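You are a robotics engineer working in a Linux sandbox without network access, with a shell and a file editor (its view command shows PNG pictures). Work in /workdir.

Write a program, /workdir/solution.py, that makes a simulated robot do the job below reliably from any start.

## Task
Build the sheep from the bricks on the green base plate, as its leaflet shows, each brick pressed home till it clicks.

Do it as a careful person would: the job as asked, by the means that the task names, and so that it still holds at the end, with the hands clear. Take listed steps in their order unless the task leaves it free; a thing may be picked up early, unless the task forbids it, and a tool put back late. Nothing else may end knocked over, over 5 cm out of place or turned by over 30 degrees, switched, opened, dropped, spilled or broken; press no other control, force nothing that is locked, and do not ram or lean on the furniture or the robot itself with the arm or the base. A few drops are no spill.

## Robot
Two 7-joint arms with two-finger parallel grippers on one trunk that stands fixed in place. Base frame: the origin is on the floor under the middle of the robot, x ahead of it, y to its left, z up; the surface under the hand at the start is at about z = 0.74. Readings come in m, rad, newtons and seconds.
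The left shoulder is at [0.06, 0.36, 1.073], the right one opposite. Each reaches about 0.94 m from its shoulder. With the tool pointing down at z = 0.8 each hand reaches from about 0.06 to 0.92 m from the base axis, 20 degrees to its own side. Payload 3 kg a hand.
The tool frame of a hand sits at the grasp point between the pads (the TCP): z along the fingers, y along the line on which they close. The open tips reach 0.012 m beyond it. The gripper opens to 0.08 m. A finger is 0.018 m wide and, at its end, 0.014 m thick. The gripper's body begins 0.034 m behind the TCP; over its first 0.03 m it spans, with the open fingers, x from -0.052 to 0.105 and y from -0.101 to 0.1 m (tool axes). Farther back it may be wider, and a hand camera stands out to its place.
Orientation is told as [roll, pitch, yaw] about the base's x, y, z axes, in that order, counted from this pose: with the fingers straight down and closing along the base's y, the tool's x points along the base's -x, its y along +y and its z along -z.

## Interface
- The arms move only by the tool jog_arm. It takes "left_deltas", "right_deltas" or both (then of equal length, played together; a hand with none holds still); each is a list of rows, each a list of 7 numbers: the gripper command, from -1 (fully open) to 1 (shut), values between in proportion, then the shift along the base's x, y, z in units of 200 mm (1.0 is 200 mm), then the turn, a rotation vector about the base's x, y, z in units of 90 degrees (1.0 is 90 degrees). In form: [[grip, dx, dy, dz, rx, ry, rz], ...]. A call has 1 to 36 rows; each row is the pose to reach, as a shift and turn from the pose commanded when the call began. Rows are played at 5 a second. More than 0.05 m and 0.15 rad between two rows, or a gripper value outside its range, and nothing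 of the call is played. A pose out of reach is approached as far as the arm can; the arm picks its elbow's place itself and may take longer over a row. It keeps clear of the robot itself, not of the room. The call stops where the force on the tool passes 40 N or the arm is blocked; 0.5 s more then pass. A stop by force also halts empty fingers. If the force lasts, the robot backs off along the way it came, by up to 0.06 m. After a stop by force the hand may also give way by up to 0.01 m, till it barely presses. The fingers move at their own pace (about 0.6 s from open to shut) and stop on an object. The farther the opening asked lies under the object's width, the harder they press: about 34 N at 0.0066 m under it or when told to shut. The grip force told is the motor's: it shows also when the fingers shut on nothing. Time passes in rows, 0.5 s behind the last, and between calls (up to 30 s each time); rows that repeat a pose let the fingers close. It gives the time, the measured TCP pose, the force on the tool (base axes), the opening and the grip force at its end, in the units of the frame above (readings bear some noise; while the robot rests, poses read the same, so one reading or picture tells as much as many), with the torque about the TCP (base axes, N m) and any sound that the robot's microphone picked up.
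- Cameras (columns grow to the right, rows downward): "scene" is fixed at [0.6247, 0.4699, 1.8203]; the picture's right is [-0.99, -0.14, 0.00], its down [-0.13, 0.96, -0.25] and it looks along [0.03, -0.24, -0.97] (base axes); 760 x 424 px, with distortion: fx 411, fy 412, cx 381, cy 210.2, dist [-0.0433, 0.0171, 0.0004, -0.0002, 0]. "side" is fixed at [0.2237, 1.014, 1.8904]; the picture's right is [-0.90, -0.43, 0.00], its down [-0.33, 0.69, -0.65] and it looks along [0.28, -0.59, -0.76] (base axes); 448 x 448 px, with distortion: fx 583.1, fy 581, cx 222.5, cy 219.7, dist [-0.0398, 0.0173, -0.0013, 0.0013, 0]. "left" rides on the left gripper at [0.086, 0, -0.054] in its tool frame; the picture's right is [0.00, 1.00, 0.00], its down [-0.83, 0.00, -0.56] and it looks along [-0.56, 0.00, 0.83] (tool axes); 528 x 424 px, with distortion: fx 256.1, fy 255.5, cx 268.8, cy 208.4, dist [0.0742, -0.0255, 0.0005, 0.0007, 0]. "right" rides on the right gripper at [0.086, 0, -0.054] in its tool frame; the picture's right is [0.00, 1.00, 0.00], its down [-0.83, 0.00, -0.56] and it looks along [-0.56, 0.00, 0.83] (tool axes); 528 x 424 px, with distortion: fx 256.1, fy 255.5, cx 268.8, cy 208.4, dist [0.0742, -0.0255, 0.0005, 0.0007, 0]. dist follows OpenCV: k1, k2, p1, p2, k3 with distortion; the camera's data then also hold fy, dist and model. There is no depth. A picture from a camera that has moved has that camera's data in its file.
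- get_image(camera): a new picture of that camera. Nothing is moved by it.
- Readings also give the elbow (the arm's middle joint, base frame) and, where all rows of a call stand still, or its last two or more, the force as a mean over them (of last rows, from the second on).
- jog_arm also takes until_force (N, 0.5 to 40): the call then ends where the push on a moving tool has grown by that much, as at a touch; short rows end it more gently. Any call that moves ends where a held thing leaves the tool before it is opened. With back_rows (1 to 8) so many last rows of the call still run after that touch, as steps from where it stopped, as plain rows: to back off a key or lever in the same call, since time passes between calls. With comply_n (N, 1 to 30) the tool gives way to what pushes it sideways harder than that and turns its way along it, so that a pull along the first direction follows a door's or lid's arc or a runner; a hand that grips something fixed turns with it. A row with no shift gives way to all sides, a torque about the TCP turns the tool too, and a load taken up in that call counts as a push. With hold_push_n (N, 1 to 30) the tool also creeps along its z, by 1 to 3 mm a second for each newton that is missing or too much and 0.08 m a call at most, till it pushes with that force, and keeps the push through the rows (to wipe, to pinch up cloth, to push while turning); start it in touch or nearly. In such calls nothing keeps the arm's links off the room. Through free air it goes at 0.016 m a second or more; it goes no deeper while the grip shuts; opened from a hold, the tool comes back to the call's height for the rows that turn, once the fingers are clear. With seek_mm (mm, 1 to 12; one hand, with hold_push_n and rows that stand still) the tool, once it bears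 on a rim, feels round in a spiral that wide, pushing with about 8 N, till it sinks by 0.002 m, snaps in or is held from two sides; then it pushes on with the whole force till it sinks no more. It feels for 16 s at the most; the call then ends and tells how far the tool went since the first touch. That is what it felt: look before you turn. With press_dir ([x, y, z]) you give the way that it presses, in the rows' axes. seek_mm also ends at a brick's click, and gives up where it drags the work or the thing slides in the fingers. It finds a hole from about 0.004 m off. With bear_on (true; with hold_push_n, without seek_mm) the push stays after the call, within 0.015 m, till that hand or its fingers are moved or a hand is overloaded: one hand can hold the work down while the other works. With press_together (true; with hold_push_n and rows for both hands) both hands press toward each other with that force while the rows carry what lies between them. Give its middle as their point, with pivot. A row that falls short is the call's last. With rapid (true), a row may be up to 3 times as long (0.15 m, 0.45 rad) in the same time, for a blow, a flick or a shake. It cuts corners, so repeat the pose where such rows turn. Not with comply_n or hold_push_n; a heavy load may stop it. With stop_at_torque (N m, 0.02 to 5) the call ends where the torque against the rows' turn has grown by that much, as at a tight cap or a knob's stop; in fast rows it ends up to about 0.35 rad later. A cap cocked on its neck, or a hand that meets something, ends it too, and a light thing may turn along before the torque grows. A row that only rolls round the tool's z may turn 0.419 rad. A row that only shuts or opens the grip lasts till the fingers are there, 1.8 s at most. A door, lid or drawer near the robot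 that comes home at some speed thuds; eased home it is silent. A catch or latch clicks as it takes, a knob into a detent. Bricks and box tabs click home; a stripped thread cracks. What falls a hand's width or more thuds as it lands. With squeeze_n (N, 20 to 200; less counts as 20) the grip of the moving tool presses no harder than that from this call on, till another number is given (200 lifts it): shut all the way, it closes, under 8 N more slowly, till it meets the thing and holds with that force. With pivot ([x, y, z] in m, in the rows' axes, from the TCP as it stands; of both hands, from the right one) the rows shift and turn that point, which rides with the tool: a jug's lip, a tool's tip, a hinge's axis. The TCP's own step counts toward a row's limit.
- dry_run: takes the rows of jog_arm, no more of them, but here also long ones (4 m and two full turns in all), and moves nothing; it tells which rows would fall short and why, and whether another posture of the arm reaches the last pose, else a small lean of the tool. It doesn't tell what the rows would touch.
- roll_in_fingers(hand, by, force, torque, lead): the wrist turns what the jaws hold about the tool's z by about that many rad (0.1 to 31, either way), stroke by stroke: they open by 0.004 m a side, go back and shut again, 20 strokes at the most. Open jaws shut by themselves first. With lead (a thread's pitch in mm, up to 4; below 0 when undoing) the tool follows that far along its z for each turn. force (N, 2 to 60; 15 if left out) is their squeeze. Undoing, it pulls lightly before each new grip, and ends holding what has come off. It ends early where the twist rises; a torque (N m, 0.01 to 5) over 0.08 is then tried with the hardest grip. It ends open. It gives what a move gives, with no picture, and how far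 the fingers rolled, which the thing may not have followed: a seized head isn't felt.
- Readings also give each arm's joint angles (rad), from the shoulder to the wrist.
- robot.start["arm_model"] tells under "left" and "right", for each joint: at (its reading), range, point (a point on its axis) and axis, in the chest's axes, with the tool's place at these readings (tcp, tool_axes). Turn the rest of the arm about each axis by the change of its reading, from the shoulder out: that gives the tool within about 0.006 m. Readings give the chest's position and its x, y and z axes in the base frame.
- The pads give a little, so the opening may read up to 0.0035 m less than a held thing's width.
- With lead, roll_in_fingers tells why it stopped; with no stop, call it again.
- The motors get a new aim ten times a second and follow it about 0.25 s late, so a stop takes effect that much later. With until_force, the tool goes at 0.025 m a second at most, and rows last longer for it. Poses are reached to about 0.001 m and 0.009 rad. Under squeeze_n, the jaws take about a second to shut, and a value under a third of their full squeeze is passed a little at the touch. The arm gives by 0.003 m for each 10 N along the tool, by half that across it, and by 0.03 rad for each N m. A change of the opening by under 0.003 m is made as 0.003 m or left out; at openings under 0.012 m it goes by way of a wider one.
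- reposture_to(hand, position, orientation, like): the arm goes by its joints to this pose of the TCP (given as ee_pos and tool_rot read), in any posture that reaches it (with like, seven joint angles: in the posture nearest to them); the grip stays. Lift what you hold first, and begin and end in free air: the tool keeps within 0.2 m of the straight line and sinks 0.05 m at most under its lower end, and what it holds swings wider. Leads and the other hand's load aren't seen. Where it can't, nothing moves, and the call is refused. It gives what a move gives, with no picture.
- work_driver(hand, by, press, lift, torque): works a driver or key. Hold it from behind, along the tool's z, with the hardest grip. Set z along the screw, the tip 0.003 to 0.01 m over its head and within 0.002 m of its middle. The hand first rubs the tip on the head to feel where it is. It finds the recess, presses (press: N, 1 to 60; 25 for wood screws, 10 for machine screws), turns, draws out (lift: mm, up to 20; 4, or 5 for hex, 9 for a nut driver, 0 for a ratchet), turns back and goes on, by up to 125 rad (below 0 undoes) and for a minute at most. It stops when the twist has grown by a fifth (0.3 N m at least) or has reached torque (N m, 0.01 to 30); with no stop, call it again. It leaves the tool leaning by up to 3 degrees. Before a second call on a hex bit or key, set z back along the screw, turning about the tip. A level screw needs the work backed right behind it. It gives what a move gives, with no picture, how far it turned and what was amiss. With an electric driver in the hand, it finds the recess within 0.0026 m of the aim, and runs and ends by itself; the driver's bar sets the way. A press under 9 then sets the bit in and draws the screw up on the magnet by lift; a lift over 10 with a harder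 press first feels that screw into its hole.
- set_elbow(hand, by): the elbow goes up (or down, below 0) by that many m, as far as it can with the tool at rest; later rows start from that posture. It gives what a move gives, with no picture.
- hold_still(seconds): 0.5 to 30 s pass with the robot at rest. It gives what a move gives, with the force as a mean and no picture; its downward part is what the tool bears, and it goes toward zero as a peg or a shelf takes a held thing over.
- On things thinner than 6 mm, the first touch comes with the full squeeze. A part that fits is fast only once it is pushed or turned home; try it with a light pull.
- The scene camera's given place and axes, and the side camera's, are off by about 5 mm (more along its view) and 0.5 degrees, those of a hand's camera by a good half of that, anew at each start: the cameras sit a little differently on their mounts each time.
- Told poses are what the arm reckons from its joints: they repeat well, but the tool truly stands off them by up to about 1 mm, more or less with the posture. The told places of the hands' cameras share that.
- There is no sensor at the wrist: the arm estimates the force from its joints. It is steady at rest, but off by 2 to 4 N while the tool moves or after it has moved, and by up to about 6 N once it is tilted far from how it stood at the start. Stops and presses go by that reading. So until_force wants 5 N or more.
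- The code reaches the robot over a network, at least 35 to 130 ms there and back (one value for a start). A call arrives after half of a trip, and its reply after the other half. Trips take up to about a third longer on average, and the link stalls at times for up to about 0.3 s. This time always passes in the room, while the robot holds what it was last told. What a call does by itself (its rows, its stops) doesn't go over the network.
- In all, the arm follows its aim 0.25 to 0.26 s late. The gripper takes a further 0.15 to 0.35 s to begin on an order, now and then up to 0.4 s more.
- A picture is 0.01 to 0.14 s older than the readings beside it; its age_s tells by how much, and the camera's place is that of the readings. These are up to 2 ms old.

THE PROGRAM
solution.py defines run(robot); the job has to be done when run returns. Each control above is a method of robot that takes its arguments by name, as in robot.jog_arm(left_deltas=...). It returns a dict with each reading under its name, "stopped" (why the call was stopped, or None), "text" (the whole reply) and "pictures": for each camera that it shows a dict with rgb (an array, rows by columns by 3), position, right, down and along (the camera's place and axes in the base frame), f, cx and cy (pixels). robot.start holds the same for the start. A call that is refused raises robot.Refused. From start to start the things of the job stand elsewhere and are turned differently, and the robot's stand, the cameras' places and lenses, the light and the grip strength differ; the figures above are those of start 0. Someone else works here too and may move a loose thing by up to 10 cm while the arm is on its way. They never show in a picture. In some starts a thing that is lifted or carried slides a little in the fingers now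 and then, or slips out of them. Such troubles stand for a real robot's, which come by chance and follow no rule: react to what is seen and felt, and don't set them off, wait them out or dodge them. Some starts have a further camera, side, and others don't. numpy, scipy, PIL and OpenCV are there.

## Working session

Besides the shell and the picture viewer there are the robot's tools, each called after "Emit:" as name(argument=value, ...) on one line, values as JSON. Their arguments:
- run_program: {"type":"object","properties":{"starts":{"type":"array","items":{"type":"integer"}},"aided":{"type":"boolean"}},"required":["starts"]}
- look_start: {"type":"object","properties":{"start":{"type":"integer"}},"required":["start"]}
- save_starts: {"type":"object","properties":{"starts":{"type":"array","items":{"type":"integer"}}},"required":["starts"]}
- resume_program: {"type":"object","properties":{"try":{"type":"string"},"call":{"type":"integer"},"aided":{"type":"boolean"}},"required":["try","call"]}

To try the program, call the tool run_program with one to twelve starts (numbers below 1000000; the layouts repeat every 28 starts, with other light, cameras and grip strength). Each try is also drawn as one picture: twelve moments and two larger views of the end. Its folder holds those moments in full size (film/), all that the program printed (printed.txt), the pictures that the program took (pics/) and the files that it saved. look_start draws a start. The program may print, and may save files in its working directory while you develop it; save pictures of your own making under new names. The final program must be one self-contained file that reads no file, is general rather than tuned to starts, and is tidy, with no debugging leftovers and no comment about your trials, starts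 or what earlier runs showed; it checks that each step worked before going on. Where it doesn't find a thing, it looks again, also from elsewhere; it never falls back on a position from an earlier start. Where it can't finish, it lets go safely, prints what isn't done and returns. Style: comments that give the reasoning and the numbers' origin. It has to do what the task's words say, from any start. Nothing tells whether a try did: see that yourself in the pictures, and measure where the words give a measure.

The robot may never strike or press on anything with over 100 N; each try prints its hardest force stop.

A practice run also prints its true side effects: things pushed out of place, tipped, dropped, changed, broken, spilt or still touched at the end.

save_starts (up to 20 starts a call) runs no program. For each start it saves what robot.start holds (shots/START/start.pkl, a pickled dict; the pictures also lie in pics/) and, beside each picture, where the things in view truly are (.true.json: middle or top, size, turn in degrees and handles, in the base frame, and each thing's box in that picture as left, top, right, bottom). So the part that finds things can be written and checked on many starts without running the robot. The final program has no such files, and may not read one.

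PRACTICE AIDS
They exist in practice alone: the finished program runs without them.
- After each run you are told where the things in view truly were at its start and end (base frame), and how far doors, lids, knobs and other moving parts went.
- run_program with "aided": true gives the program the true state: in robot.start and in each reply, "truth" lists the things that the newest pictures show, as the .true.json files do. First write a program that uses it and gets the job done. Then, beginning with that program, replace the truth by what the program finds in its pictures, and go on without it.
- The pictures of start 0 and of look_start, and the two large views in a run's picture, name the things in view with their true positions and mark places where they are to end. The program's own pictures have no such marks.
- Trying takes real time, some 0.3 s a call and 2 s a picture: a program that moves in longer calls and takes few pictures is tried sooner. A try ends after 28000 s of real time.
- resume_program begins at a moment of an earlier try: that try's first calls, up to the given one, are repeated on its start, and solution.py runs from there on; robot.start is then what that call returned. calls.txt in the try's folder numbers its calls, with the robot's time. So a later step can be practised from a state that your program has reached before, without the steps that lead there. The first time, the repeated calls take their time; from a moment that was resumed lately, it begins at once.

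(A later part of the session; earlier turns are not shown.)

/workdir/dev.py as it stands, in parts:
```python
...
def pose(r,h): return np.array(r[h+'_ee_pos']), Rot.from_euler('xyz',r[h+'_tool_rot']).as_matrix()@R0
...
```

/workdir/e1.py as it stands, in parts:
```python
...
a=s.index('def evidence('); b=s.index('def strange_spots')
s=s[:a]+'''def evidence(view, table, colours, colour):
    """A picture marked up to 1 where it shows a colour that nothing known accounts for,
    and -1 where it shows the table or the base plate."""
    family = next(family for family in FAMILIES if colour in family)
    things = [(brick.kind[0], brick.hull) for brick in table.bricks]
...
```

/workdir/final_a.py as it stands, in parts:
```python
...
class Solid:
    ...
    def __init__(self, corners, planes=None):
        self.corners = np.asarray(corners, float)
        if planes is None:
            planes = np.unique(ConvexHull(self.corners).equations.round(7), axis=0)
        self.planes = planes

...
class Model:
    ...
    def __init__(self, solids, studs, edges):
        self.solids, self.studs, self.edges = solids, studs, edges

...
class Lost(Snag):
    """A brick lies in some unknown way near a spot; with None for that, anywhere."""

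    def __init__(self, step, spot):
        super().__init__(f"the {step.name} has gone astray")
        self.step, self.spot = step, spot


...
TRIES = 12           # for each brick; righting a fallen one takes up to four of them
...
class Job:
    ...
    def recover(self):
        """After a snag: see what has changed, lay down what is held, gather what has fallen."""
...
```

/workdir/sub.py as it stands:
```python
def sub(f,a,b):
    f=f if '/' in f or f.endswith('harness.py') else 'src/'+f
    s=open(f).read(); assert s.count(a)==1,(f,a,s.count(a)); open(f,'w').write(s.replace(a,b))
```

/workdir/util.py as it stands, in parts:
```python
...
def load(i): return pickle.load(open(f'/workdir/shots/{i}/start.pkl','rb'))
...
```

```bash
cd /workdir && sed -n 1620,2110p solution.py
```

```text
    @property
    def builder(self):
        return self.hands[0]

    # -- Getting about -------------------------------------------------------

    def go(self, hand, goal):
        """Rise, cross over everything, and come down to a pose."""
        if hand.tangled:
            hand.untangle(resting_pose(hand))
        try:
            way = route(hand, self.table, goal)
            if way is None:
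                raise OutOfReach(f"the {hand.side} arm has no way to get there")
            if way[0, 2] > hand.aim[2] + 0.001:
                hand.move(way[0], 0.02)
            hand.sweep(way[1:])
            if way[-1, 2] > goal[2] + 0.0001:
                hand.move(goal, 0.02)
        except OutOfReach:
            hand.unreached.append(hand.unwound(goal))
            raise

    def rest(self, hand):
        if np.linalg.norm(resting_pose(hand)[:3] - hand.pose[:3]) > 0.01:
            self.go(hand, resting_pose(hand))

    def travel(self, hand, goal):
        self.rest(self.hands[1 - self.hands.index(hand)])
        self.active = hand
        self.go(hand, goal)

    # -- Looking round -------------------------------------------------------

    def look_from(self, hand, pose):
        self.travel(hand, pose)
        view = hand.look()
        self.table.absorb(view)
        return view

    def looker(self, spot, within):
        """The hand in use if the spot is within its range, else the nearer one."""
        if self.active.load or np.linalg.norm((spot - self.active.shoulder)[:2]) < within:
            return self.active
        return min(self.hands, key=lambda hand: np.linalg.norm(spot - hand.shoulder))

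    def look_at(self, spot, distance):
        hand = self.looker(spot, 0.95)
        return self.look_from(hand, vantage(hand, self.table, np.array([*spot[:2], TABLE]), distance))

    def survey(self, nearer=0.0):
        """Views of the whole table, by turns straight down and a little ahead."""
        for row, y in enumerate((-0.27, 0.66, 0.36, 0.06)):
            hand = min(self.hands, key=lambda hand: abs(y - hand.shoulder[1]))
            if hand is self.active or not self.active.load:
                for x, tilt in ((0.58, 0.6), (0.68, 0.26))[::1 if row % 2 else -1]:
                    yield self.look_from(hand, np.array([x - nearer, y * (1 - nearer), HIGH, 0, tilt]))

    def inspect(self, distance):
        """Look closer at each brick that was seen from farther off than this allows."""
        visited = []
        while far := [brick for brick in self.table.bricks if brick.distance > 1.35 * distance
                      and all(np.linalg.norm(brick.place - place) > 0.02 for place in visited)]:
            brick = max(far, key=lambda brick: brick.place[1])
            visited.append(brick.place)
            group = [other.place for other in far if np.linalg.norm(other.place - brick.place) < 0.7 * distance]
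            self.look_at(np.mean(group, axis=0), distance)
            brick.doubtful = True

    def locate_plate(self):
        table = self.table
        if table.plate is not None:
            for distance in (0.3, 0.4):
                if table.seek_plate(self.look_at(table.plate[:3, 3], distance)):
                    return
        if not any(table.seek_plate(view) for nearer in (0, 0.1) for view in self.survey(nearer)):
            raise Snag("the base plate can't be found")

    def loose(self, step):
        """The loose bricks of a step's kind; if none is known, it is looked for."""
        def known():
            return [brick for brick in self.table.bricks
                    if brick.kind == step.kind and not (brick.doubtful or brick.stray)]

        if not known():
            self.inspect(0.22)
        if not known():
            any(known() for nearer in (0.1, 0) for _ in self.survey(nearer))
        if not known():
            # It may have been taken for another.
            self.inspect(0.15)
        if not known():
            raise Lost(step, None)
        return sorted(known(), key=lambda brick: np.linalg.norm(brick.place - self.table.plate[:3, 3]))

    def prepare(self):
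        list(self.survey())
        self.locate_plate()
        self.inspect(0.22)
        self.choose_heading()

    def choose_heading(self):
        """The bare plate can be taken either way round. The way is chosen that keeps the
        last brick's awkward seat best within reach, also if the plate gets shifted."""
        table = self.table
        hand = min(self.hands, key=lambda hand: np.linalg.norm(table.plate[:3, 3] - hand.shoulder))

        def ease(plate):
            return sum(np.sqrt(len(seating_poses(hand, table, slid(plate, x, y, 0), SHEEP[-1])))
                       for x, y in itertools.product((-0.08, -0.03, 0, 0.03, 0.08), repeat=2))

        table.plate = max(table.plate, slid(table.plate, 0, 0, np.pi), key=ease)
        table.heading = yaw_of(table.plate)

    def choose_builder(self, step):
        """Of the hands that get to the seat, the nearer builds. Its camera is calibrated on the plate."""
        table = self.table
        self.hands.sort(key=lambda hand: (not seating_poses(hand, table, table.plate, step),
                                          np.linalg.norm(table.plate[:3, 3] - hand.shoulder)))
        hand, model = self.builder, BUILT[table.built]
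        if not hand.levelled:
            height = model.studs[:, 2].max() + 0.068
            poses = [pose_of(table.plate @ tool_frame([0, 0, height, yaw, 0])) for yaw in (0, np.pi)]
            hand.asked_opening = FULL_OPENING
            self.travel(hand, min(poses, key=lambda pose: abs(hand.polar(pose)[3])))
            view = hand.look()
            table.track_plate(view)
            hand.mount, hand.levelled = level_mount(view, hand.opening, model, table.plate), True

    # -- Picking up and laying down ------------------------------------------

    def among_others(self, brick):
        return self.table.obstacles(bricks=[other for other in self.table.bricks if other is not brick])

    def direct_grasp(self, brick, step):
        return first_possible(direct_grasps(self.builder, self.table, brick, step), self.among_others(brick))

    def fetching_grasp(self, brick, _step):
        return first_possible(fetching_grasps(self.hands, brick), self.among_others(brick))

    def hover(self, brick, step, choose):
        """Go over a brick and look at it from there, till the grasp that choose gives
        for it is right below the hand. Gives that grasp."""
        table, grasp = self.table, choose(brick, step)
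        for _ in range(3):
            hand = grasp.hand
            hand.asked_opening = FULL_OPENING
            view = self.look_from(hand, grasp.pose + HOVER * UP)
            brick = next((new for new in table.bricks if new.kind == brick.kind and new.overlaps(brick)), brick)
            pose, quality = fit_on_table(view, brick.shape.model, brick.pose)
            if brick not in table.bricks or quality < GOOD_FIT:
                brick.doubtful = True
                raise Snag(f"the {step.name} isn't where it was")
            table.bricks.remove(brick)
            brick = Brick(brick.kind, pose, np.linalg.norm(brick.place - view.eye))
            table.bricks.append(brick)
            grasp = choose(brick, step)
            if not grasp:
                break
            if grasp.hand is hand and is_near(grasp.pose + HOVER * UP, hand.pose, 0.012, 0.2):
                return grasp
        raise Snag(f"no grasp will do for the {step.name}")

    def pick(self, grasp, step):
        """From above a grasp, go down and take its brick."""
        hand = grasp.hand
        hand.move(grasp.pose + 0.035 * UP)
        hand.set_opening(grasp.opening)
        self.table.bricks.remove(grasp.brick)
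        arrived = hand.lower(grasp.pose)
        if arrived:
            hand.set_opening(0)
        # The pads give by about 1 mm. Jaws set askew may jam on the corners, which holds as well.
        if not (arrived and (hand.opening > EMPTY if grasp.askew else abs(hand.opening - grasp.width) < 0.004)):
            hand.let_go(grasp.opening)
            raise Lost(step, grasp.brick.place)
        hand.load, hand.held = step, squared(step.shape, inverse(hand.tool) @ grasp.lying)
        self.fallen = None

    def lay_down(self, hand):
        """Lay the held brick on a free spot, from where it can go onto its seat."""
        step = hand.load
        pose, laid = laying_pose(hand, *resting_place(hand, self.builder, self.table))
        self.travel(hand, pose + HOVER * UP)
        hand.move(pose + 0.02 * UP, 0.015)
        hand.lower(pose)
        hand.let_go(hand.opening + 2 * JAW_ROOM)
        if laid.stray:
            raise Lost(step, laid.place)
        self.table.bricks.append(laid.stood_up())

    def shift(self, brick, step):
        """Move a brick to a better place; tells whether it could be got at."""
        if not self.fetching_grasp(brick, step):
            return False
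        self.pick(self.hover(brick, step, self.fetching_grasp), step)
        self.lay_down(self.active)
        return True

    def drag(self, brick):
        """Draw a brick into the open under the fingertips; tells whether there was a way."""
        way = dragging_way(self.hands, brick, self.among_others(brick))
        if not way:
            return False
        hand, pose, shift = way
        hand.asked_opening = 0
        self.travel(hand, pose + HOVER * UP)
        # 4 mm make 9 N; or else the tips' edge has sunk between the studs, and hooks them.
        hand.lower(pose - 0.004 * UP)
        hand.move(hand.aim + shift, 0.005)
        hand.move(hand.aim + HOVER * UP, 0.01)
        hand.asked_opening, brick.doubtful = FULL_OPENING, True
        self.look_at(brick.place + shift[:3], 0.22)
        return True

    def make_room(self):
        """Move the bricks that the growing sheep would shut in, while they can be got at."""
        table = self.table
        for brick in list(table.bricks):
            last = next((later for later in SHEEP[:table.built:-1] if later.kind == brick.kind), None)
            near = np.linalg.norm(brick.place - table.plate[:3, 3]) < 0.25
            if last and near and brick in table.bricks and not (brick.doubtful or brick.stray):
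                grasps = direct_grasps(self.builder, table, brick, last)
                if not first_possible(grasps, table.obstacles(SHEEP.index(last), [])):
                    self.shift(brick, last)

    def take(self, step):
        """Get a brick for this step into the builder's hand. One that lies out of reach or
        hemmed in is first moved or dragged, or else its nearest neighbour is moved."""
        for _ in range(4):
            bricks = self.loose(step)
            for brick in bricks:
                if self.direct_grasp(brick, step):
                    return self.pick(self.hover(brick, step, self.direct_grasp), step)
            gaps = {other: np.linalg.norm(other.place - bricks[0].place) for other in self.table.bricks}
            near = sorted((other for other in gaps if gaps[other] < 0.12 and not other.stray), key=gaps.get)
            uses = {later.kind: later for later in SHEEP[self.table.built:][::-1]}
            if not (any(self.shift(brick, step) for brick in bricks) or any(self.drag(brick) for brick in bricks)
                    or any(self.shift(brick, uses[brick.kind]) for brick in near if brick.kind in uses)):
                break
        # A fresh look may show it lying otherwise, or more room than was thought.
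        bricks[0].distance = np.inf
        self.look_at(bricks[0].place, 0.16)
        raise Snag(f"the {step.name} can't be got at")

    # -- Building ------------------------------------------------------------

    def sight_seat(self, step):
        """From one picture, the builder's pose that would have its brick home."""
        hand = self.builder
        view = hand.look()
        check_hold(view, hand)
        self.table.track_plate(view)
        seat = self.table.plate @ step.seat
        return hand.unwound(pose_bringing(hand.held, seat))

    def press(self, home, limit):
        """Press down from just over the studs till it clicks, or up to a force."""
        hand = self.builder
        hand.sounds, unloaded = [], hand.force
        outward = np.array([*(home[:2] - hand.shoulder[:2]) / hand.polar(home)[0], 0, 0, 0])
        with contextlib.suppress(Stopped):
            hand.move(home + 0.002 * UP, 0.002)
            for _ in range(10):
                force, height = hand.force - unloaded, hand.pose[2] - home[2]
                if force[2] > limit or (hand.sounds and height < 0.001) or height < -0.012:
                    break
                # The arm gives 0.4 mm a newton, and bulges outward as it does; so it is
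                # drawn in by as much, and yields to what still pushes it sideways.
                depth = np.clip(0.0004 * (limit + 1 - force[2]), 0.001, 0.003)
                hand.move(hand.aim - depth * (UP + 0.3 * outward) + 0.0002 * np.array([*force[:2], 0, 0, 0]))
        # The push is eased off, but not quite: a pull could pop a small brick off again.
        hand.move(hand.pose - 0.0003 * UP)

    def caught(self, step):
        """Whether the studs hold the brick though it isn't home. Lifting it would then
        lift the light base plate too; so it is only nudged, to see if the plate follows."""
        hand, table = self.builder, self.table
        start, model = hand.pose, BUILT[table.built]
        nudge = 0.004 * table.plate[:2, :3] @ (step.aside if step.aside.any() else (0, 1, 0))
        table.track_plate(hand.look())
        hand.move(start + (0, 0, 0.0015, 0, 0))
        hand.move(start + (*nudge, 0.0015, 0, 0), 0.002)
        view = hand.look()
        plate, _ = fit_on_table(view, model, table.plate, 0.006, 0.05, view.carried)
        followed = (plate @ step.seat - table.plate @ step.seat)[:2, 3] @ nudge / (nudge @ nudge)
        table.plate = plate
        return followed > 0.5

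    def push_on(self, step, home):
        """Push the held brick onto its studs; tells whether they have taken it."""
        hand = self.builder
        # Each stud takes about 2.8 N.
        for limit in (min(12 + 3 * len(step.studs_under(BUILT[self.table.built].studs)), HARDEST), HARDEST):
            self.press(home, limit)
            if hand.sounds:
                return True
            if not self.caught(step):
                return False
            home = np.array([*hand.pose[:2], *home[2:]])
        return True

    def tamp(self, step):
        """Press a brick that sits on its seat home with the shut fingers; tells if it is."""
        hand, table = self.builder, self.table
        x, y, z = apply(step.seat, step.shape.model.studs.mean(axis=0))
        poses = [pose_of(table.plate @ tool_frame([x, y, z + STUD_HEIGHT + tip_depth(tilt), yaw, tilt]))
                 for yaw, tilt in (grip[3:] for grip in seating_grips(step))]
        home = hand.unwound(min(poses, key=lambda pose: (
            not hand.reaches(pose), abs(hand.polar(pose) - hand.polar(hand.pose))[3:].sum())))
        hand.asked_opening = 0
        self.travel(hand, home + 0.03 * UP)
        hand.set_opening(0)
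        hand.lower(home + 0.007 * UP)
        self.press(home, HARDEST)
        done = "click" in hand.sounds or hand.pose[2] - home[2] < HOME
        hand.move(hand.aim + 0.04 * UP, 0.01)
        return done

    def seat(self, step):
        """Put the held brick on its seat, press it home and let go."""
        hand, table = self.builder, self.table
        top = BUILT[table.built].studs[:, 2].max() + STUD_HEIGHT
        above = (max(top - step.seat[2, 3], STUD_HEIGHT) + 0.014) * UP
        self.travel(hand, pose_bringing(hand.held, table.plate @ step.seat) + above)
        home = self.sight_seat(step)
        # It passes its neighbour 2 mm off, and closes up only just over the studs. Where it
        # meets a wall there, it goes 0.5 mm too far, so that the wall lines the two up.
        aside = np.array([*(0.002 * table.plate[:3, :3] @ step.aside), 0, 0])
        snug = -aside / 4 * (step.shape.form != "round")
        hand.move(home + aside + above - 0.004 * UP)
        self.grasps[step] += 1
        for offset in search_offsets(self.grasps[step] - 1):
            hand.move(hand.aim + max(home[2] + 0.009 - hand.aim[2], 0) * UP, 0.005)
            hand.move(home + aside + 0.009 * UP, 0.005, until_force=12)
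            home = self.sight_seat(step)
            aim = home + snug + (*apply(flat(0, 0, 0, home[3]), (*(hand.bias + offset), 0)), 0, 0)
            if aside.any():
                hand.move(aim + aside + OVER_STUDS * UP)
            hand.move(aim + OVER_STUDS * UP)
            if self.push_on(step, aim):
                # What the camera misjudged here, it is likely to misjudge again.
                hand.bias = np.clip(hand.bias + 0.5 * offset, -0.001, 0.001)
                break
        else:
            raise Snag(f"the {step.name} won't go onto its studs")
        # A pop tells that a joint below has come open, which a push from above shuts again.
        clicked = set(hand.sounds) == {"click"} and hand.pose[2] - home[2] < HOME
        hand.let_go(hand.opening + JAW_ROOM)
        if not (clicked or self.tamp(step)):
            raise Lost(step, home[:3])
        self.confirm(step)

    def confirm(self, step):
        """Count a brick as built in, unless its seat is seen to be empty."""
        table, view = self.table, self.builder.look()
        brick = Brick(step.kind, table.plate @ step.seat)
        colours, outline = table.colours(view, []), grown(brick.outline(view), -2)
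        empty = (outline & (colours.table | colours.masks["green"])).sum() / max(outline.sum(), 1)
        # A black wall mirrors the green plate, and makes up a third of the outline.
        if empty > 0.5:
            raise Lost(step, brick.place)
        table.built += 1
        table.track_plate(view)

    # -- After a mishap ------------------------------------------------------

    def look_round(self, step, spot):
        """The brick of a step as it lies near a spot, seen from all sides; or None."""
        table, hand, views = self.table, self.looker(spot, 0.7), []
        hand.asked_opening = FULL_OPENING
        spot = np.array([*spot[:2], TABLE + 0.02])
        yaws = yaw_of(table.plate) + np.arange(4) * np.pi / 2
        poses = [vantage(hand, table, spot, 0.25)]
        for yaw in sorted(yaws, key=lambda yaw: hand.polar(np.array([*spot, yaw, 0]))[3]):
            with contextlib.suppress(Snag):
                poses.append(vantage(hand, table, spot, 0.19, [yaw, yaw - 0.4, yaw + 0.4], 0))
        for pose in poses:
            self.travel(hand, pose)
            views.append(hand.look())
        return fallen_brick(views, table, step.kind, spot)

    def likely_spots(self, step, lost_at, before):
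        """Where to look for a fallen brick: near where it was lost, then everywhere."""
        table, tried = self.table, []
        nearby = (self.look_at(lost_at, distance) for distance in (0.3, 0.42) if lost_at is not None)
        for view in itertools.chain(nearby, self.survey()):
            table.forget_surplus(before, step)
            spots = list(strange_spots(view, table, step.kind))
            if lost_at is not None:
                # From above, it doesn't show against the sheep.
                spots = sorted(spots, key=lambda spot: np.linalg.norm(spot - lost_at)) + [table.plate[:3, 3]]
            for spot in spots:
                if all(np.linalg.norm((spot - other)[:2]) > 0.04 for other in tried):
                    tried.append(spot)
                    yield spot

    def gather(self, before):
        """Find the fallen brick; before lists the loose ones that were known till then. If
        it sits on its seat, press it home. If it doesn't stand on the table, take it and
        lay it down, which brings it nearer to upright."""
        table, step = self.table, self.fallen.step
        for spot in self.likely_spots(step, self.fallen.spot, before):
            if brick := self.look_round(step, spot):
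                break
        else:
            self.fallen = None
            raise Snag(f"no {step.name} can be found")
        self.fallen.spot = brick.place
        if step is SHEEP[table.built] and sits_on(brick, table.plate @ step.seat) and self.tamp(step):
            self.fallen = None
            return self.confirm(step)
        if not brick.stray:
            table.bricks = [other for other in table.bricks if not other.overlaps(brick)] + [brick.stood_up()]
            self.fallen = None
            return
        table.bricks.append(brick)
        if grasp := self.fetching_grasp(brick, step):
            self.travel(grasp.hand, grasp.pose + HOVER * UP)
            self.pick(grasp, step)
            self.lay_down(grasp.hand)
        else:
            raise Snag(f"the fallen {step.name} can't be got at")

    def recover(self):
        """After a snag: see what has changed, lay down what is held, gather what has fallen."""
        table, hand = self.table, self.active
        before = table.bricks = [brick for brick in table.bricks if not brick.stray]
        if not (hand.load or self.fallen):
            self.look_at(hand.pose[:3], 0.3)
        if table.plate_moved or self.fallen or not hand.load:
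            self.locate_plate()
        if hand.load:
            self.lay_down(hand)
        elif self.fallen:
            self.gather(before)

    def persist(self, action, *arguments):
        """Do something, starting afresh after each snag."""
        for attempt in range(TRIES):
            try:
                if attempt:
                    self.recover()
                return action(*arguments)
            except Snag as snag:
                last = snag
                if isinstance(snag, Lost):
                    self.fallen = snag
        raise last

    def add(self, step):
        if self.table.built == SHEEP.index(step):
            self.choose_builder(step)
            self.make_room()
            self.take(step)
            self.seat(step)

    def leave(self):
        """Let go of anything held, and take both hands away."""
        for hand in (self.active, *self.hands):
            with contextlib.suppress(Snag):
                if hand.load:
                    self.lay_down(hand)
            with contextlib.suppress(Snag):
                if hand.load:
                    # With no better place for it, it is set down where it is.
                    hand.lower(hand.pose - (apply(hand.tool, hand.points())[:, 2].min() - TABLE) * UP)
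                    hand.let_go(hand.opening + JAW_ROOM)
                self.rest(hand)


def run(robot):
    job = Job(robot)
    try:
        job.persist(job.prepare)
        for step in SHEEP:
            job.persist(job.add, step)
        print("The sheep is built.")
    except Snag as reason:
        missing = ", ".join(step.name for step in SHEEP[job.table.built:])
        print(f"Giving up: {reason}. Not built in: {missing or 'nothing'}.")
    finally:
        job.leave()
```

```bash
cd /workdir && ls runs/031_start114/pics | head -20; ls runs/031_start114/pics | wc -l; f=$(ls runs/031_start114/pics/*.json | sed -n 30p); echo $f; cat $f; echo; cat harness.py | head -120; grep -n 'DEV' src/*.py; for d in runs/031_*; do echo $d $(wc -l < $d/calls.txt) $(grep -c get_image $d/calls.txt) $(tail -1 $d/calls.txt); done
```

```text
000_left.json
000_left.png
000_right.json
000_right.png
000_scene.json
000_scene.png
000_side.json
000_side.png
006_right.json
006_right.png
008_right.json
008_right.png
016_left.json
016_left.png
018_left.json
018_left.png
021_left.json
021_left.png
023_left.json
023_left.png
240
runs/031_start114/pics/121_left.json
{"position": [0.5193, 0.3515, 0.8236], "right": [0.9966, 0.0824, 0.0003], "down": [0.0681, -0.8257, 0.56], "along": [0.0464, -0.5581, -0.8285], "f": 256.1, "cx": 268.8, "cy": 208.4, "fy": 255.5, "dist": [0.0742, -0.0255, 0.0005, 0.0007, 0], "model": "radial", "age_s": 0.054}


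# ======== dev harness (never in the final file) ========
import pickle, time, traceback
np.set_printoptions(suppress=True, linewidth=250, precision=4)
LOG = None; SPY = None; JOB = None
def trace(*a):
    if LOG: print(f'[{SPY.ncall} v{SPY.npic}]', *a, file=LOG, flush=True)
def six(t): return ' '.join(f'{v*1000:.2f}' for v in t[:3,3])+' | '+' '.join(f'{v*1000:.0f}' for v in rotvec(t))
def trace_hand(h, tag, home=None):
    trace(tag, 'off', ((h.pose-h.aim)*1000).round(1), 'to home', None if home is None else ((h.pose-h.unwound(home))*1000).round(2), 'F', h.force, 'o', h.opening, h.sounds)
def trace_table(t):
    bad=[]
    if SPY and SPY.truth:
        for b in t.bricks:
            x=min(SPY.truth,key=lambda x:np.linalg.norm(x['centre'][:2]-b.place[:2]))
            d=np.linalg.norm(x['centre'][:2]-b.place[:2])
            if d<0.03 and (kind_of(x['name'])!=b.kind or d>0.004): bad.append((b.kind,kind_of(x['name']),float(round(d,3)),float(round(b.distance,2))))
    trace('table', len(t.bricks), 'far', sum(b.distance>0.3 for b in t.bricks), 'doubt', sum(b.doubtful for b in t.bricks), 'plate', None if t.plate is None else t.plate[:2,3].round(3), bad or '')
def truth_rel(step):
    if not SPY.truth: return ''
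    p=[x for x in SPY.truth if 'base plate' in x['name']]; b=[x for x in SPY.truth if kind_of(x['name'])==step.kind]
    if not p or not b: return ''
    P=flat(*p[0]['centre'][:2],TABLE,JOB.table.heading+wrap(np.radians(p[0]['yaw'])-JOB.table.heading,np.pi)); s=(P@step.seat)
    x=min(b,key=lambda x:np.linalg.norm(x['centre']-s[:3,3])); r=apply(inverse(s),x['centre'])-(0,0,(step.shape.height+0.004)/2)
    return f"TRUE {(r*1000).round(0)} tilt {x['tilt']}"
class Spy:
    def __init__(s, robot):
        s.robot, s.start, s.Refused = robot, robot.start, robot.Refused
        s.truth = robot.start.get('truth'); s.npic = 0; s.ncall = 0
    def __getattr__(s, name):
        def call(**kw):
            r = getattr(s.robot, name)(**kw); s.ncall += 1
            if name == 'get_image':
                s.npic += 1; s.truth = r.get('truth')
                pickle.dump(dict(pic=r['pictures'][kw['camera']], truth=r.get('truth'), **getattr(s, 'meta', {})), open(f'v{s.npic:03d}.pkl', 'wb'))
            if name not in ('get_image','dry_run'):
                for h in ('left','right'):
                    if h+'_deltas' in kw or kw.get('hand')==h: print(s.ncall,name[:3],h[0],r[h+'_ee_pos'],r[h+'_tool_rot'],r[h+'_joint angles'],r[h+'_elbow'],file=JLOG,flush=True)
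            if r.get('stopped') or r.get('heard'): trace('reply', r.get('stopped'), r.get('heard'))
            return r
        return call
_look = Hand.look
def look(s):
    s.robot.meta = dict(tool=s.tool, mount=s.mount, opening=s.opening, side=s.side, held=s.held, load=SHEEP.index(s.load) if s.load else None, plate=JOB.table.plate, built=JOB.table.built)
    return _look(s)
Hand.look = look
_init = Job.__init__
def init(s, robot):
    global JOB; JOB = s; _init(s, robot)
Job.__init__ = init
_prepare = Job.prepare
def prepare(s):
    _prepare(s); t=s.table
    pickle.dump(dict(clear=t.clear,heights=t.heights,plate=t.plate,bricks=[(b.kind,b.pose,b.distance,b.doubtful) for b in t.bricks]),open('table.pkl','wb'))
    if ONLY_PREPARE: raise KeyboardInterrupt
Job.prepare = prepare
NAMES={'two-by-two brick':'2x2 brick','two-by-three brick':'2x3 brick','two-by-four brick':'2x4 brick','one-by-two brick':'1x2 brick','two-by-two sloped brick':'slope','round brick':'round brick','two-by-two building plate':'2x2 plate','two-by-four building plate':'2x4 plate','two-by-six building plate':'2x6 plate','one-by-four building plate':'1x4 plate','base plate':'10x6 base plate'}
def kind_of(n):
    c,r=n.split(' ',1); return (c,NAMES.get(r))
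def truth_near(brick):
    b=[x for x in SPY.truth or [] if kind_of(x['name'])==brick.kind]
    if not b: return ''
    x=min(b,key=lambda x:np.linalg.norm(x['centre']-brick.place)); return f"TRUE off {((brick.place-x['centre'])*1000).round(0)} tilt {x['tilt']} mine {np.degrees(np.arccos(np.clip(brick.pose[2,2],-1,1))):.0f}"
_fallen_brick = fallen_brick
def fallen_brick(views, table, kind, spot):
    if SPY:
        pickle.dump(dict(views=list(range(SPY.npic-len(views)+1,SPY.npic+1)),kind=kind,spot=spot,plate=table.plate,built=table.built,clear=table.clear,top=table.top,heights=table.heights,bricks=[(b.kind,b.pose,b.distance,b.doubtful) for b in table.bricks]),open(f'fall{SPY.npic:03d}.pkl','wb'))
    if STOP_AT_FALL: raise KeyboardInterrupt
    return _fallen_brick(views, table, kind, spot)
STOP_AT_FALL = False
ONLY_PREPARE = False
TRIES = 12
_run = run
def run(robot):
    global LOG, SPY, JLOG; JLOG=open('joints.txt','w'); LOG = open('log.txt','w'); SPY = Spy(robot); t0=time.time()
    try: _run(SPY)
    except KeyboardInterrupt: pass
    except Exception: trace(traceback.format_exc()); print(traceback.format_exc()[-300:])
    trace('END', JOB.table.built, 'real', round(time.time()-t0), 'cpu', round(time.process_time()))
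src/d_find.py:156:        brick.quality, brick.score = quality, score  #DEV
src/d_find.py:167:    brick.more = round((ring & ~explained & colours.masks[brick.kind[0]]).sum() / max(ring.sum(), 1), 2)  #DEV
src/d_find.py:168:    brick.ring = round((ring & (colours.table | explained)).sum() / max(ring.sum(), 1), 2)  #DEV
src/d_find.py:211:    fit_plate.stats = (round(quality, 2), round((grown(colours.table, -4) & shown).sum() / max(shown.sum(), 1), 3), round(within / max(shown.sum(), 1), 2), round(beside / max(within, 1), 3))  #DEV
src/e_table.py:76:        trace('plate', *fit_plate.stats)  #DEV
src/f_stray.py:116:        fallen_brick.all = [(round(f[0]), round(f[1], 2), round(float(merit(f[2][None])[0]), 2), f[2] @ frame((0, 0, -shape.height / 2))) for f in fits]  #DEV
src/f_stray.py:122:    trace('votes', round(float(votes.max()), 2), middle.round(3), 'merit', merits.max().round(2))  #DEV
src/f_stray.py:127:    trace('fallen', round(quality, 2), merit(pose[None]).round(2))  #DEV
src/g_job.py:41:    trace('held', round(still, 2), 'slid', round(slid_down, 2), round(1000 * (slide - view.tool)[2, 3], 1), 'swivel', round(swivelled, 2), six(inverse(view.tool) @ best_pose(view, edges, swivels)))  #DEV
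src/g_job.py:67:            trace('untangle')  #DEV
src/g_job.py:97:        trace_table(self.table)  #DEV
src/g_job.py:187:            before = hand.mount  #DEV
src/g_job.py:189:            trace('levelled', six(hand.mount @ inverse(before)))  #DEV
src/g_job.py:208:            trace('pick', step.name, hand.side, grasp.pose.round(3), 'opening', grasp.opening)  #DEV
src/g_job.py:213:            trace('hover', round(quality, 2), brick in table.bricks)  #DEV
src/g_job.py:236:        trace_hand(hand, 'shut')  #DEV
src/g_job.py:248:        trace('lay down', pose.round(3), 'stray' * bool(laid.stray))  #DEV
src/g_job.py:252:        trace_hand(hand, 'laid')  #DEV
src/g_job.py:272:        trace('drag', hand.side, pose.round(3), shift.round(3))  #DEV
src/g_job.py:277:        trace_hand(hand, 'on it')  #DEV
src/g_job.py:279:        trace_hand(hand, 'dragged')  #DEV
src/g_job.py:324:        trace('sight', six(inverse(seat) @ view.tool @ hand.held), truth_rel(step))  #DEV
src/g_job.py:334:            trace_hand(hand, 'touch', home)  #DEV
src/g_job.py:343:                trace_hand(hand, 'press', home)  #DEV
src/g_job.py:346:        trace_hand(hand, 'eased', home)  #DEV
src/g_job.py:360:        trace('caught', round(followed, 2), truth_rel(step))  #DEV
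src/g_job.py:391:        trace('tamp', done, truth_rel(step))  #DEV
src/g_job.py:416:            trace_hand(hand, f'over {1000 * offset[0]:.1f},{1000 * offset[1]:.1f}', home)  #DEV
src/g_job.py:436:        trace('confirm', round(empty, 2), truth_rel(step))  #DEV
src/g_job.py:467:            trace('strange', np.round(spots, 3).tolist(), 'lost at', lost_at)  #DEV
src/g_job.py:488:        trace('found', step.name, 'stray', brick.stray, six(brick.pose), truth_near(brick))  #DEV
src/g_job.py:498:            trace('pick stray', grasp.hand.side, grasp.pose.round(3), 'opening', grasp.opening)  #DEV
src/g_job.py:526:                trace('SNAG', snag)  #DEV
src/g_job.py:534:            trace('=====', self.table.built, step.name)  #DEV
runs/031_start112 578 102 578 814.6 s jog_arm
runs/031_start114 641 116 641 943.6 s jog_arm
runs/031_start116 478 79 478 731.2 s set_elbow
runs/031_start120 464 80 464 673.4 s jog_arm
runs/031_start121 462 80 462 680.6 s jog_arm
runs/031_start123 448 78 448 693.5 s jog_arm
runs/031_start124 460 78 460 704.4 s jog_arm
runs/031_start127 477 87 477 710.3 s set_elbow
runs/031_start128 583 92 583 974.5 s jog_arm
runs/031_start131 532 84 532 825.7 s set_elbow
runs/031_start134 509 82 509 744.2 s set_elbow
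runs/031_start137 475 81 475 683.0 s jog_arm
```

```bash
cd /workdir && cat digest.py; cat exp4.py; df -h . | tail -1
```

```text
# one-line-per-event digest of runs: digest.py 025
import sys,glob,re
for d in sorted(glob.glob(f'runs/{sys.argv[1]}*'),key=lambda d:int(d.split('start')[1])):
    L=open(d+'/log.txt').read().splitlines(); step=''; ev=[]; overs=0; first=0; n=0
    for l in L:
        m=l.split('] ',1)[-1]
        if m.startswith('====='): step=m.split()[1]
        if m.startswith('over'): overs+=1
        if m.startswith('confirm'): n+=1
        if m.startswith('SNAG'): ev.append(f'{step}:{m[5:].replace("the ","").replace("arm stopped: ","")[:46]}@{l[1:].split()[0]}')
        if m.startswith('found'): ev.append('found('+('stray ' if 'True' in m else '')+m.split('TRUE')[-1].strip()[-16:].split(']')[-1].strip()+')')
        if m.startswith('tamp'): ev.append(f'{step}:tamp'+m.split()[1][0])
        if m.startswith('caught') and float(m.split()[1])>0.5: ev.append(f'{step}:caught')
        if m.startswith('untangle'): ev.append('untangle')
        if m.startswith('#####'): ev.append('\n   '+m[6:40] if 'drop' in m else m[6:60])
        if 'Error' in l: ev.append('CRASH '+l[:80])
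    print(d[9:],L[-1].split('] ')[-1],L[-1].split()[0][1:],'calls; presses',overs,'/',n,'|','; '.join(ev))

# injected drops from a half-built state
def drops(robot):
    job=Job(robot); t=job.table; 
    job.persist(job.prepare); rng=np.random.default_rng(int(t.plate[0,3]*100)+SEED)
    for step in SHEEP[:rng.choice(BUILTS)]: job.persist(job.add,step)
    kinds=[s for s in SHEEP[t.built:]]; rng.shuffle(kinds)
    for n,step in enumerate((kinds*8)[:DROPS]):
        mode=MODES[n%len(MODES)]
        trace('##### drop',n,step.name,mode,'built',t.built)
        def drop():
            b=job.loose(step)[0]
            if not job.fetching_grasp(b,step): return
            job.pick(job.hover(b,step,job.fetching_grasp),step); h=job.active
            if h is not job.builder: job.lay_down(h); raise Snag('again')
            for _ in range(200):
                if mode=='table':
                    spot,yaw=resting_place(h,job.builder,t); z=rng.uniform(0.07,0.14); pose=np.array([*spot[:2],TABLE+z,rng.uniform(-3,3),rng.uniform(0.7,1.3)])
                elif mode=='brick':
                    o=t.bricks[rng.integers(len(t.bricks))]; pose=np.array([*(o.place[:2]+rng.normal(0,.015,2)),TABLE+0.075,rng.uniform(-3,3),0])
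                else:
                    p=apply(t.plate,(rng.uniform(-.07,.07),rng.uniform(-.03,.03),0)); top=BUILT[t.built].studs[:,2].max()
                    pose=np.array([*p[:2],TABLE+top+0.04,yaw_of(t.plate)+np.pi*rng.integers(2)+rng.normal(0,.4),0])
                if h.reaches(pose,0.02) and h.reaches(pose+0.05*UP,0.02) and not t.obstacles().lift_needed(apply(tool_frame(pose),h.points()),0.005): break
            job.travel(h,pose); h.load=None; h.set_opening(0.08); h.move(h.aim+0.03*UP)
            job.fallen=Lost(step,pose[:3])
        try:
            job.persist(drop)
            def after():
                if job.fallen: raise Snag('begin')
            job.persist(after); trace('##### OK')
        except Snag as e: trace('##### FAILED',e); job.fallen=None; break
    job.leave()
_run=drops

SEED=1; BUILTS=[2,4,6,9,12]; DROPS=8; MODES=["sheep","sheep","table","sheep"]
/dev/vda        252G   11G   71G  13% /
```

```bash
cd /workdir && cat > t_story.py <<'E'
# sequence of pictures of a final-build run: which were look-rounds (four sides round one spot)
import sys,glob,json,numpy as np
for d in sorted(glob.glob(f'runs/{sys.argv[1]}*')):
    P=[]
    for f in sorted(glob.glob(d+'/pics/*.json')):
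        n=int(f.split('/')[-1][:3])
        if n==0 or 'true' in f: continue
        j=json.load(open(f)); p=np.array(j['position']); a=np.array(j['along']); r=np.array(j['right'])
        dist=(p[2]-0.76)/-a[2]; spot=p+a*dist
        P.append((n,f.split('_')[-1][0],p[2],np.degrees(np.arccos(-a[2])),dist,spot,np.degrees(np.arctan2(r[1],r[0]))))
    rounds=[];i=0
    while i<len(P):
        k=i
        while k+1<len(P) and abs(P[k+1][3]-34)<2 and np.linalg.norm(P[k+1][5]-P[i][5])<0.06 and min(abs(P[k+1][4]-0.19*m) for m in (1,1.3,1.6))<0.004: k+=1
        if k-i>=2: rounds.append((P[i][0],P[k][0],P[i][5][:2].round(2).tolist()))
        i=k+1
    print(d[5:],len(P),'look-rounds',rounds)
E
python3 t_story.py 031; python3 t_story.py 030; python3 digest.py 030 | cut -c1-260
```

```text
031_start112 102 look-rounds []
031_start114 116 look-rounds [(611, 617, [0.51, 0.38])]
031_start116 79 look-rounds []
031_start120 80 look-rounds []
031_start121 80 look-rounds []
031_start123 78 look-rounds []
031_start124 78 look-rounds []
031_start127 87 look-rounds []
031_start128 92 look-rounds [(598, 606, [0.73, -0.03])]
031_start131 84 look-rounds []
031_start134 82 look-rounds []
031_start137 81 look-rounds []
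030_start56 113 look-rounds [(133, 138, [0.65, 0.29]), (165, 172, [0.65, 0.29]), (516, 520, [0.55, 0.21]), (547, 553, [0.64, 0.29]), (584, 596, [0.67, 0.31])]
030_start57 81 look-rounds []
030_start59 97 look-rounds [(317, 326, [0.74, -0.04])]
030_start61 95 look-rounds [(179, 192, [0.67, 0.4]), (469, 479, [0.48, 0.22])]
030_start62 98 look-rounds []
030_start63 88 look-rounds []
030_start66 77 look-rounds []
030_start67 86 look-rounds []
030_start70 88 look-rounds []
030_start80 85 look-rounds [(133, 142, [0.45, 0.17])]
030_start82 92 look-rounds []
030_start83 90 look-rounds []
start56 END 15 real 1190 cpu 59 617 calls; presses 19 / 17 | 1:black 2x2 brick has gone astray@96; found(stray tilt 0 mine 1); 1:tampT; 1:black 2x2 brick has gone astray@128; found(stray tilt 0 mine 1); 1:tampT; 12:black slope has gone astray@453; found(tilt 0
start57 END 15 real 886 cpu 48 463 calls; presses 16 / 15 | 
start59 END 15 real 1025 cpu 52 529 calls; presses 15 / 15 | 0:black 2x2 brick isn't where it was@65; 7:white 2x2 brick has gone astray@262; found(tilt 0 mine 1); 8:white 2x4 plate has gone astray@324; found(tilt 0 mine 1); untangle
start61 END 15 real 1015 cpu 55 526 calls; presses 15 / 15 | 3:white 2x4 brick has gone astray@142; found(tilt 0 mine 0); 12:black slope has gone astray@412; found(tilt 0 mine 0)
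start62 END 15 real 1012 cpu 52 552 calls; presses 20 / 15 | 
start63 END 15 real 1021 cpu 49 531 calls; presses 15 / 15 | 1:black 2x2 brick isn't where it was@75
start66 END 15 real 859 cpu 45 427 calls; presses 15 / 15 | 
start67 END 15 real 968 cpu 48 491 calls; presses 15 / 15 | 2:white 2x6 plate isn't where it was@95; 10:black 2x3 brick doesn't sit right in fingers@340
start70 END 15 real 989 cpu 49 504 calls; presses 16 / 15 | 
start80 END 15 real 950 cpu 49 491 calls; presses 15 / 15 | 2:white 2x6 plate has gone astray@101; found(tilt 0 mine 0)
start82 END 15 real 958 cpu 46 486 calls; presses 15 / 15 | 2:white 2x6 plate isn't where it was@102; 13:tampT
start83 END 15 real 960 cpu 53 500 calls; presses 16 / 15 | 0:black 2x2 brick isn't where it was@56
```

```bash
cd /workdir && cat > t_sheet.py <<'E'
import sys,glob,cv2,numpy as np
d,lo,hi,out=sys.argv[1],int(sys.argv[2]),int(sys.argv[3]),sys.argv[4]
F=[f for f in sorted(glob.glob(f'runs/{d}/pics/*.png')) if lo<=int(f.split('/')[-1][:3])<=hi and f[-8:] in('left.png','ight.png')]
T=[]
for f in F:
    im=cv2.resize(cv2.imread(f),(200,160),interpolation=cv2.INTER_AREA); cv2.putText(im,f.split('/')[-1][:5],(2,14),0,0.5,(0,0,255),1); T.append(im)
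while len(T)%9: T.append(np.zeros_like(T[0]))
cv2.imwrite(out,np.vstack([np.hstack(T[i:i+9]) for i in range(0,len(T),9)])); print(len(F))
E
python3 t_sheet.py 031_start114 1 330 sheet114a.png; python3 t_sheet.py 031_start114 331 999 sheet114b.png
```

```text
55
61
```

View /workdir/sheet114a.png

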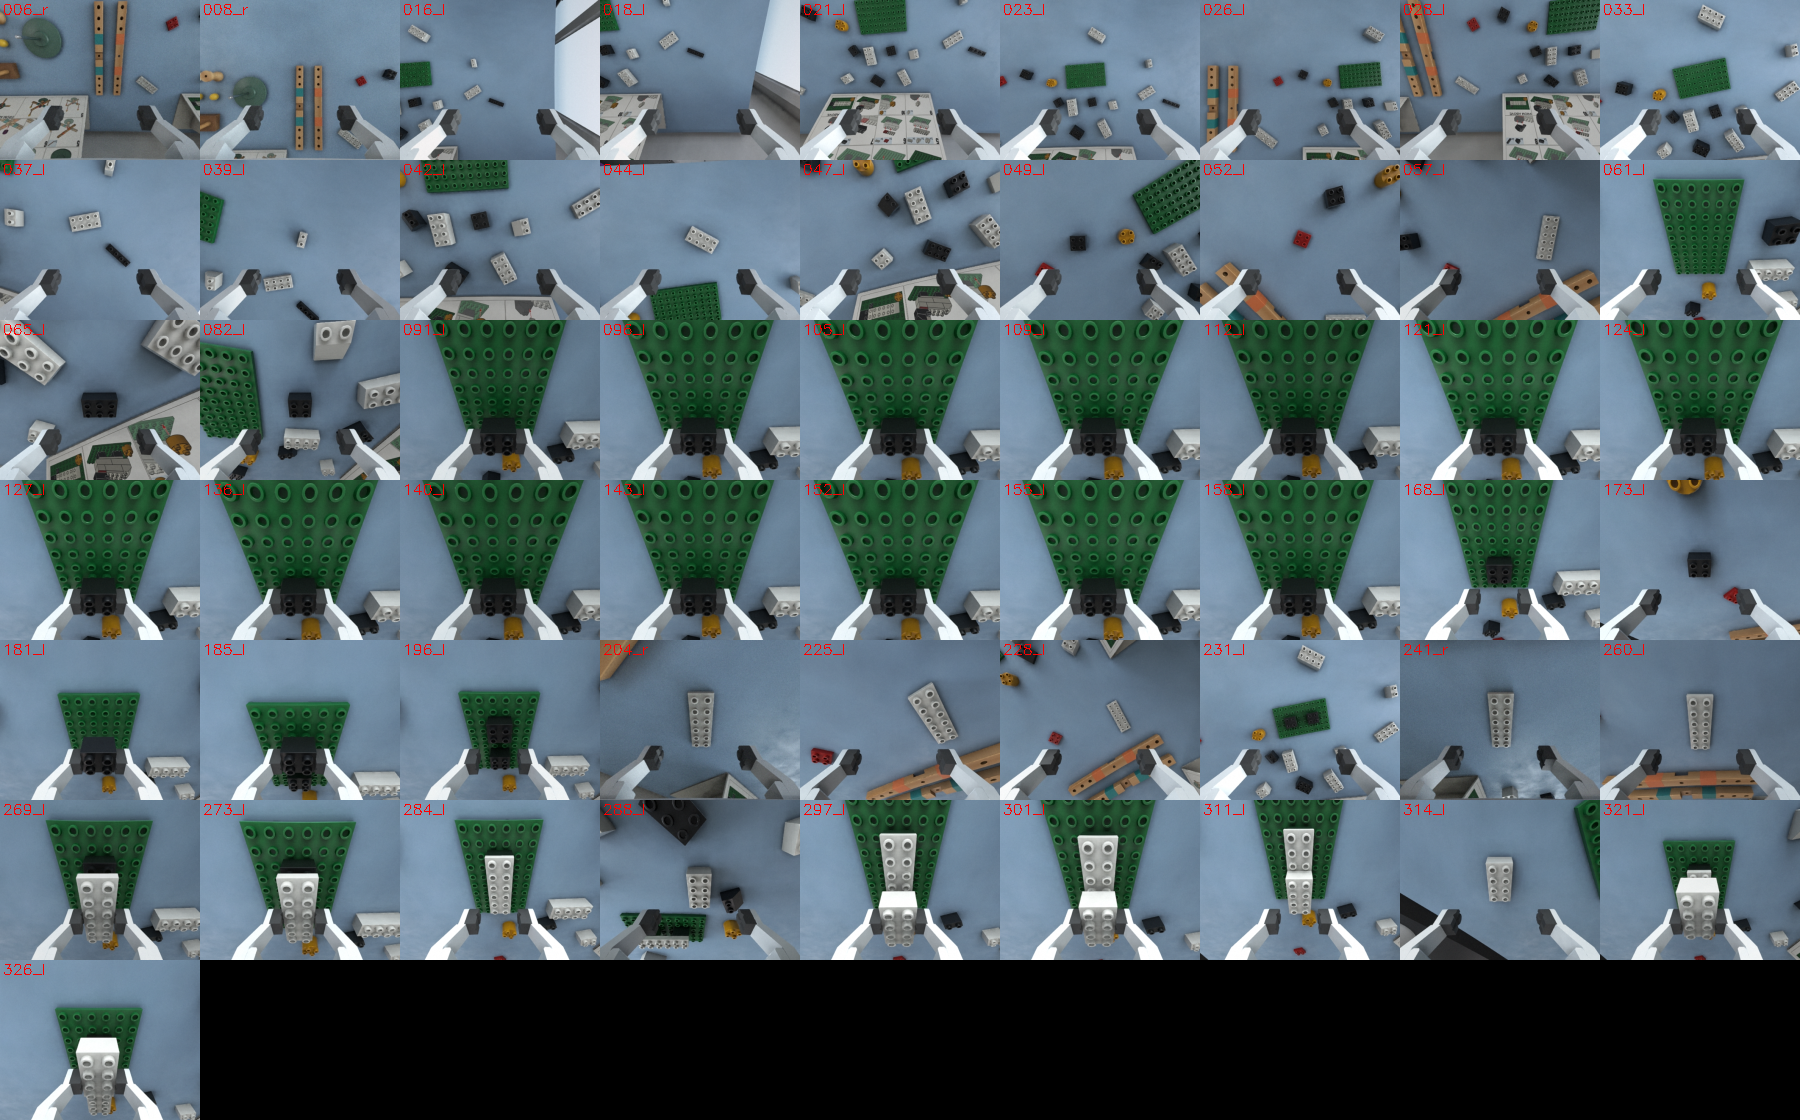

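```bash
cd /workdir && cp -r src src_ctx10 && cat sub.py && grep -n "Lost(" src/*.py
```

```text
def sub(f,a,b):
    f=f if '/' in f or f.endswith('harness.py') else 'src/'+f
    s=open(f).read(); assert s.count(a)==1,(f,a,s.count(a)); open(f,'w').write(s.replace(a,b))
src/c_hand.py:26:class Lost(Snag):
src/c_hand.py:173:                raise Lost(step, self.pose[:3])
src/g_job.py:152:            raise Lost(step, None)
src/g_job.py:240:            raise Lost(step, grasp.brick.place)
src/g_job.py:255:            raise Lost(step, laid.place)
src/g_job.py:427:            raise Lost(step, home[:3])
src/g_job.py:439:            raise Lost(step, brick.place)
```

```bash
cd /workdir && python3 - <<'E'
from sub import sub
sub('c_hand.py','''    def __init__(self, step, spot):
        super().__init__(f"the {step.name} has gone astray")''','''    def __init__(self, step, spot, how):
        super().__init__(f"the {step.name} {how}")''')
sub('c_hand.py','raise Lost(step, self.pose[:3])','raise Lost(step, self.pose[:3], "has slipped out of the fingers")')
sub('g_job.py','raise Lost(step, None)','raise Lost(step, None, "isn\'t standing anywhere")')
sub('g_job.py','raise Lost(step, grasp.brick.place)','raise Lost(step, grasp.brick.place, "wasn\'t gripped")')
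sub('g_job.py','raise Lost(step, laid.place)','raise Lost(step, laid.place, "had to be let go leaning")')
sub('g_job.py','raise Lost(step, home[:3])','raise Lost(step, home[:3], "isn\'t home")')
sub('g_job.py','raise Lost(step, brick.place)','raise Lost(step, brick.place, "isn\'t on its seat")')
sub('g_job.py','''                if attempt:
                    self.recover()''','''                if attempt:
                    print(f"Starting afresh: {last}.")
                    self.recover()''')
sub('g_job.py','''                hand.bias = np.clip(hand.bias + 0.5 * offset, -0.001, 0.001)
                break
''','''                hand.bias = np.clip(hand.bias + 0.5 * offset, -0.001, 0.001)
                break
            print(f"Trying again: the {step.name} has missed its studs.")
''')
sub('g_job.py','''        for attempt in range(TRIES):
            try:
                if attempt:
''','''        last = None
        for _ in range(TRIES):
            try:
                if last:
''')
E
sed -i 's/Lost(step,pose\[:3\])/Lost(step,pose[:3],"was dropped")/' exp*.py
./build.sh final && diff final_a.py solution.py; python3 -c "import solution"; awk '{ if (length($0)>117) print FILENAME": "FNR }' solution.py
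```

```text
582,583c582,583
<     def __init__(self, step, spot):
<         super().__init__(f"the {step.name} has gone astray")
---
>     def __init__(self, step, spot, how):
>         super().__init__(f"the {step.name} {how}")
726c726
<                 raise Lost(step, self.pose[:3])
---
>                 raise Lost(step, self.pose[:3], "has slipped out of the fingers")
1713c1713
<             raise Lost(step, None)
---
>             raise Lost(step, None, "isn't standing anywhere")
1796c1796
<             raise Lost(step, grasp.brick.place)
---
>             raise Lost(step, grasp.brick.place, "wasn't gripped")
1809c1809
<             raise Lost(step, laid.place)
---
>             raise Lost(step, laid.place, "had to be let go leaning")
1964a1965
>             print(f"Trying again: the {step.name} has missed its studs.")
1971c1972
<             raise Lost(step, home[:3])
---
>             raise Lost(step, home[:3], "isn't home")
1982c1983
<             raise Lost(step, brick.place)
---
>             raise Lost(step, brick.place, "isn't on its seat")
2060c2061,2062
<         for attempt in range(TRIES):
---
>         last = None
>         for _ in range(TRIES):
2062c2064,2065
<                 if attempt:
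---
>                 if last:
>                     print(f"Starting afresh: {last}.")
```

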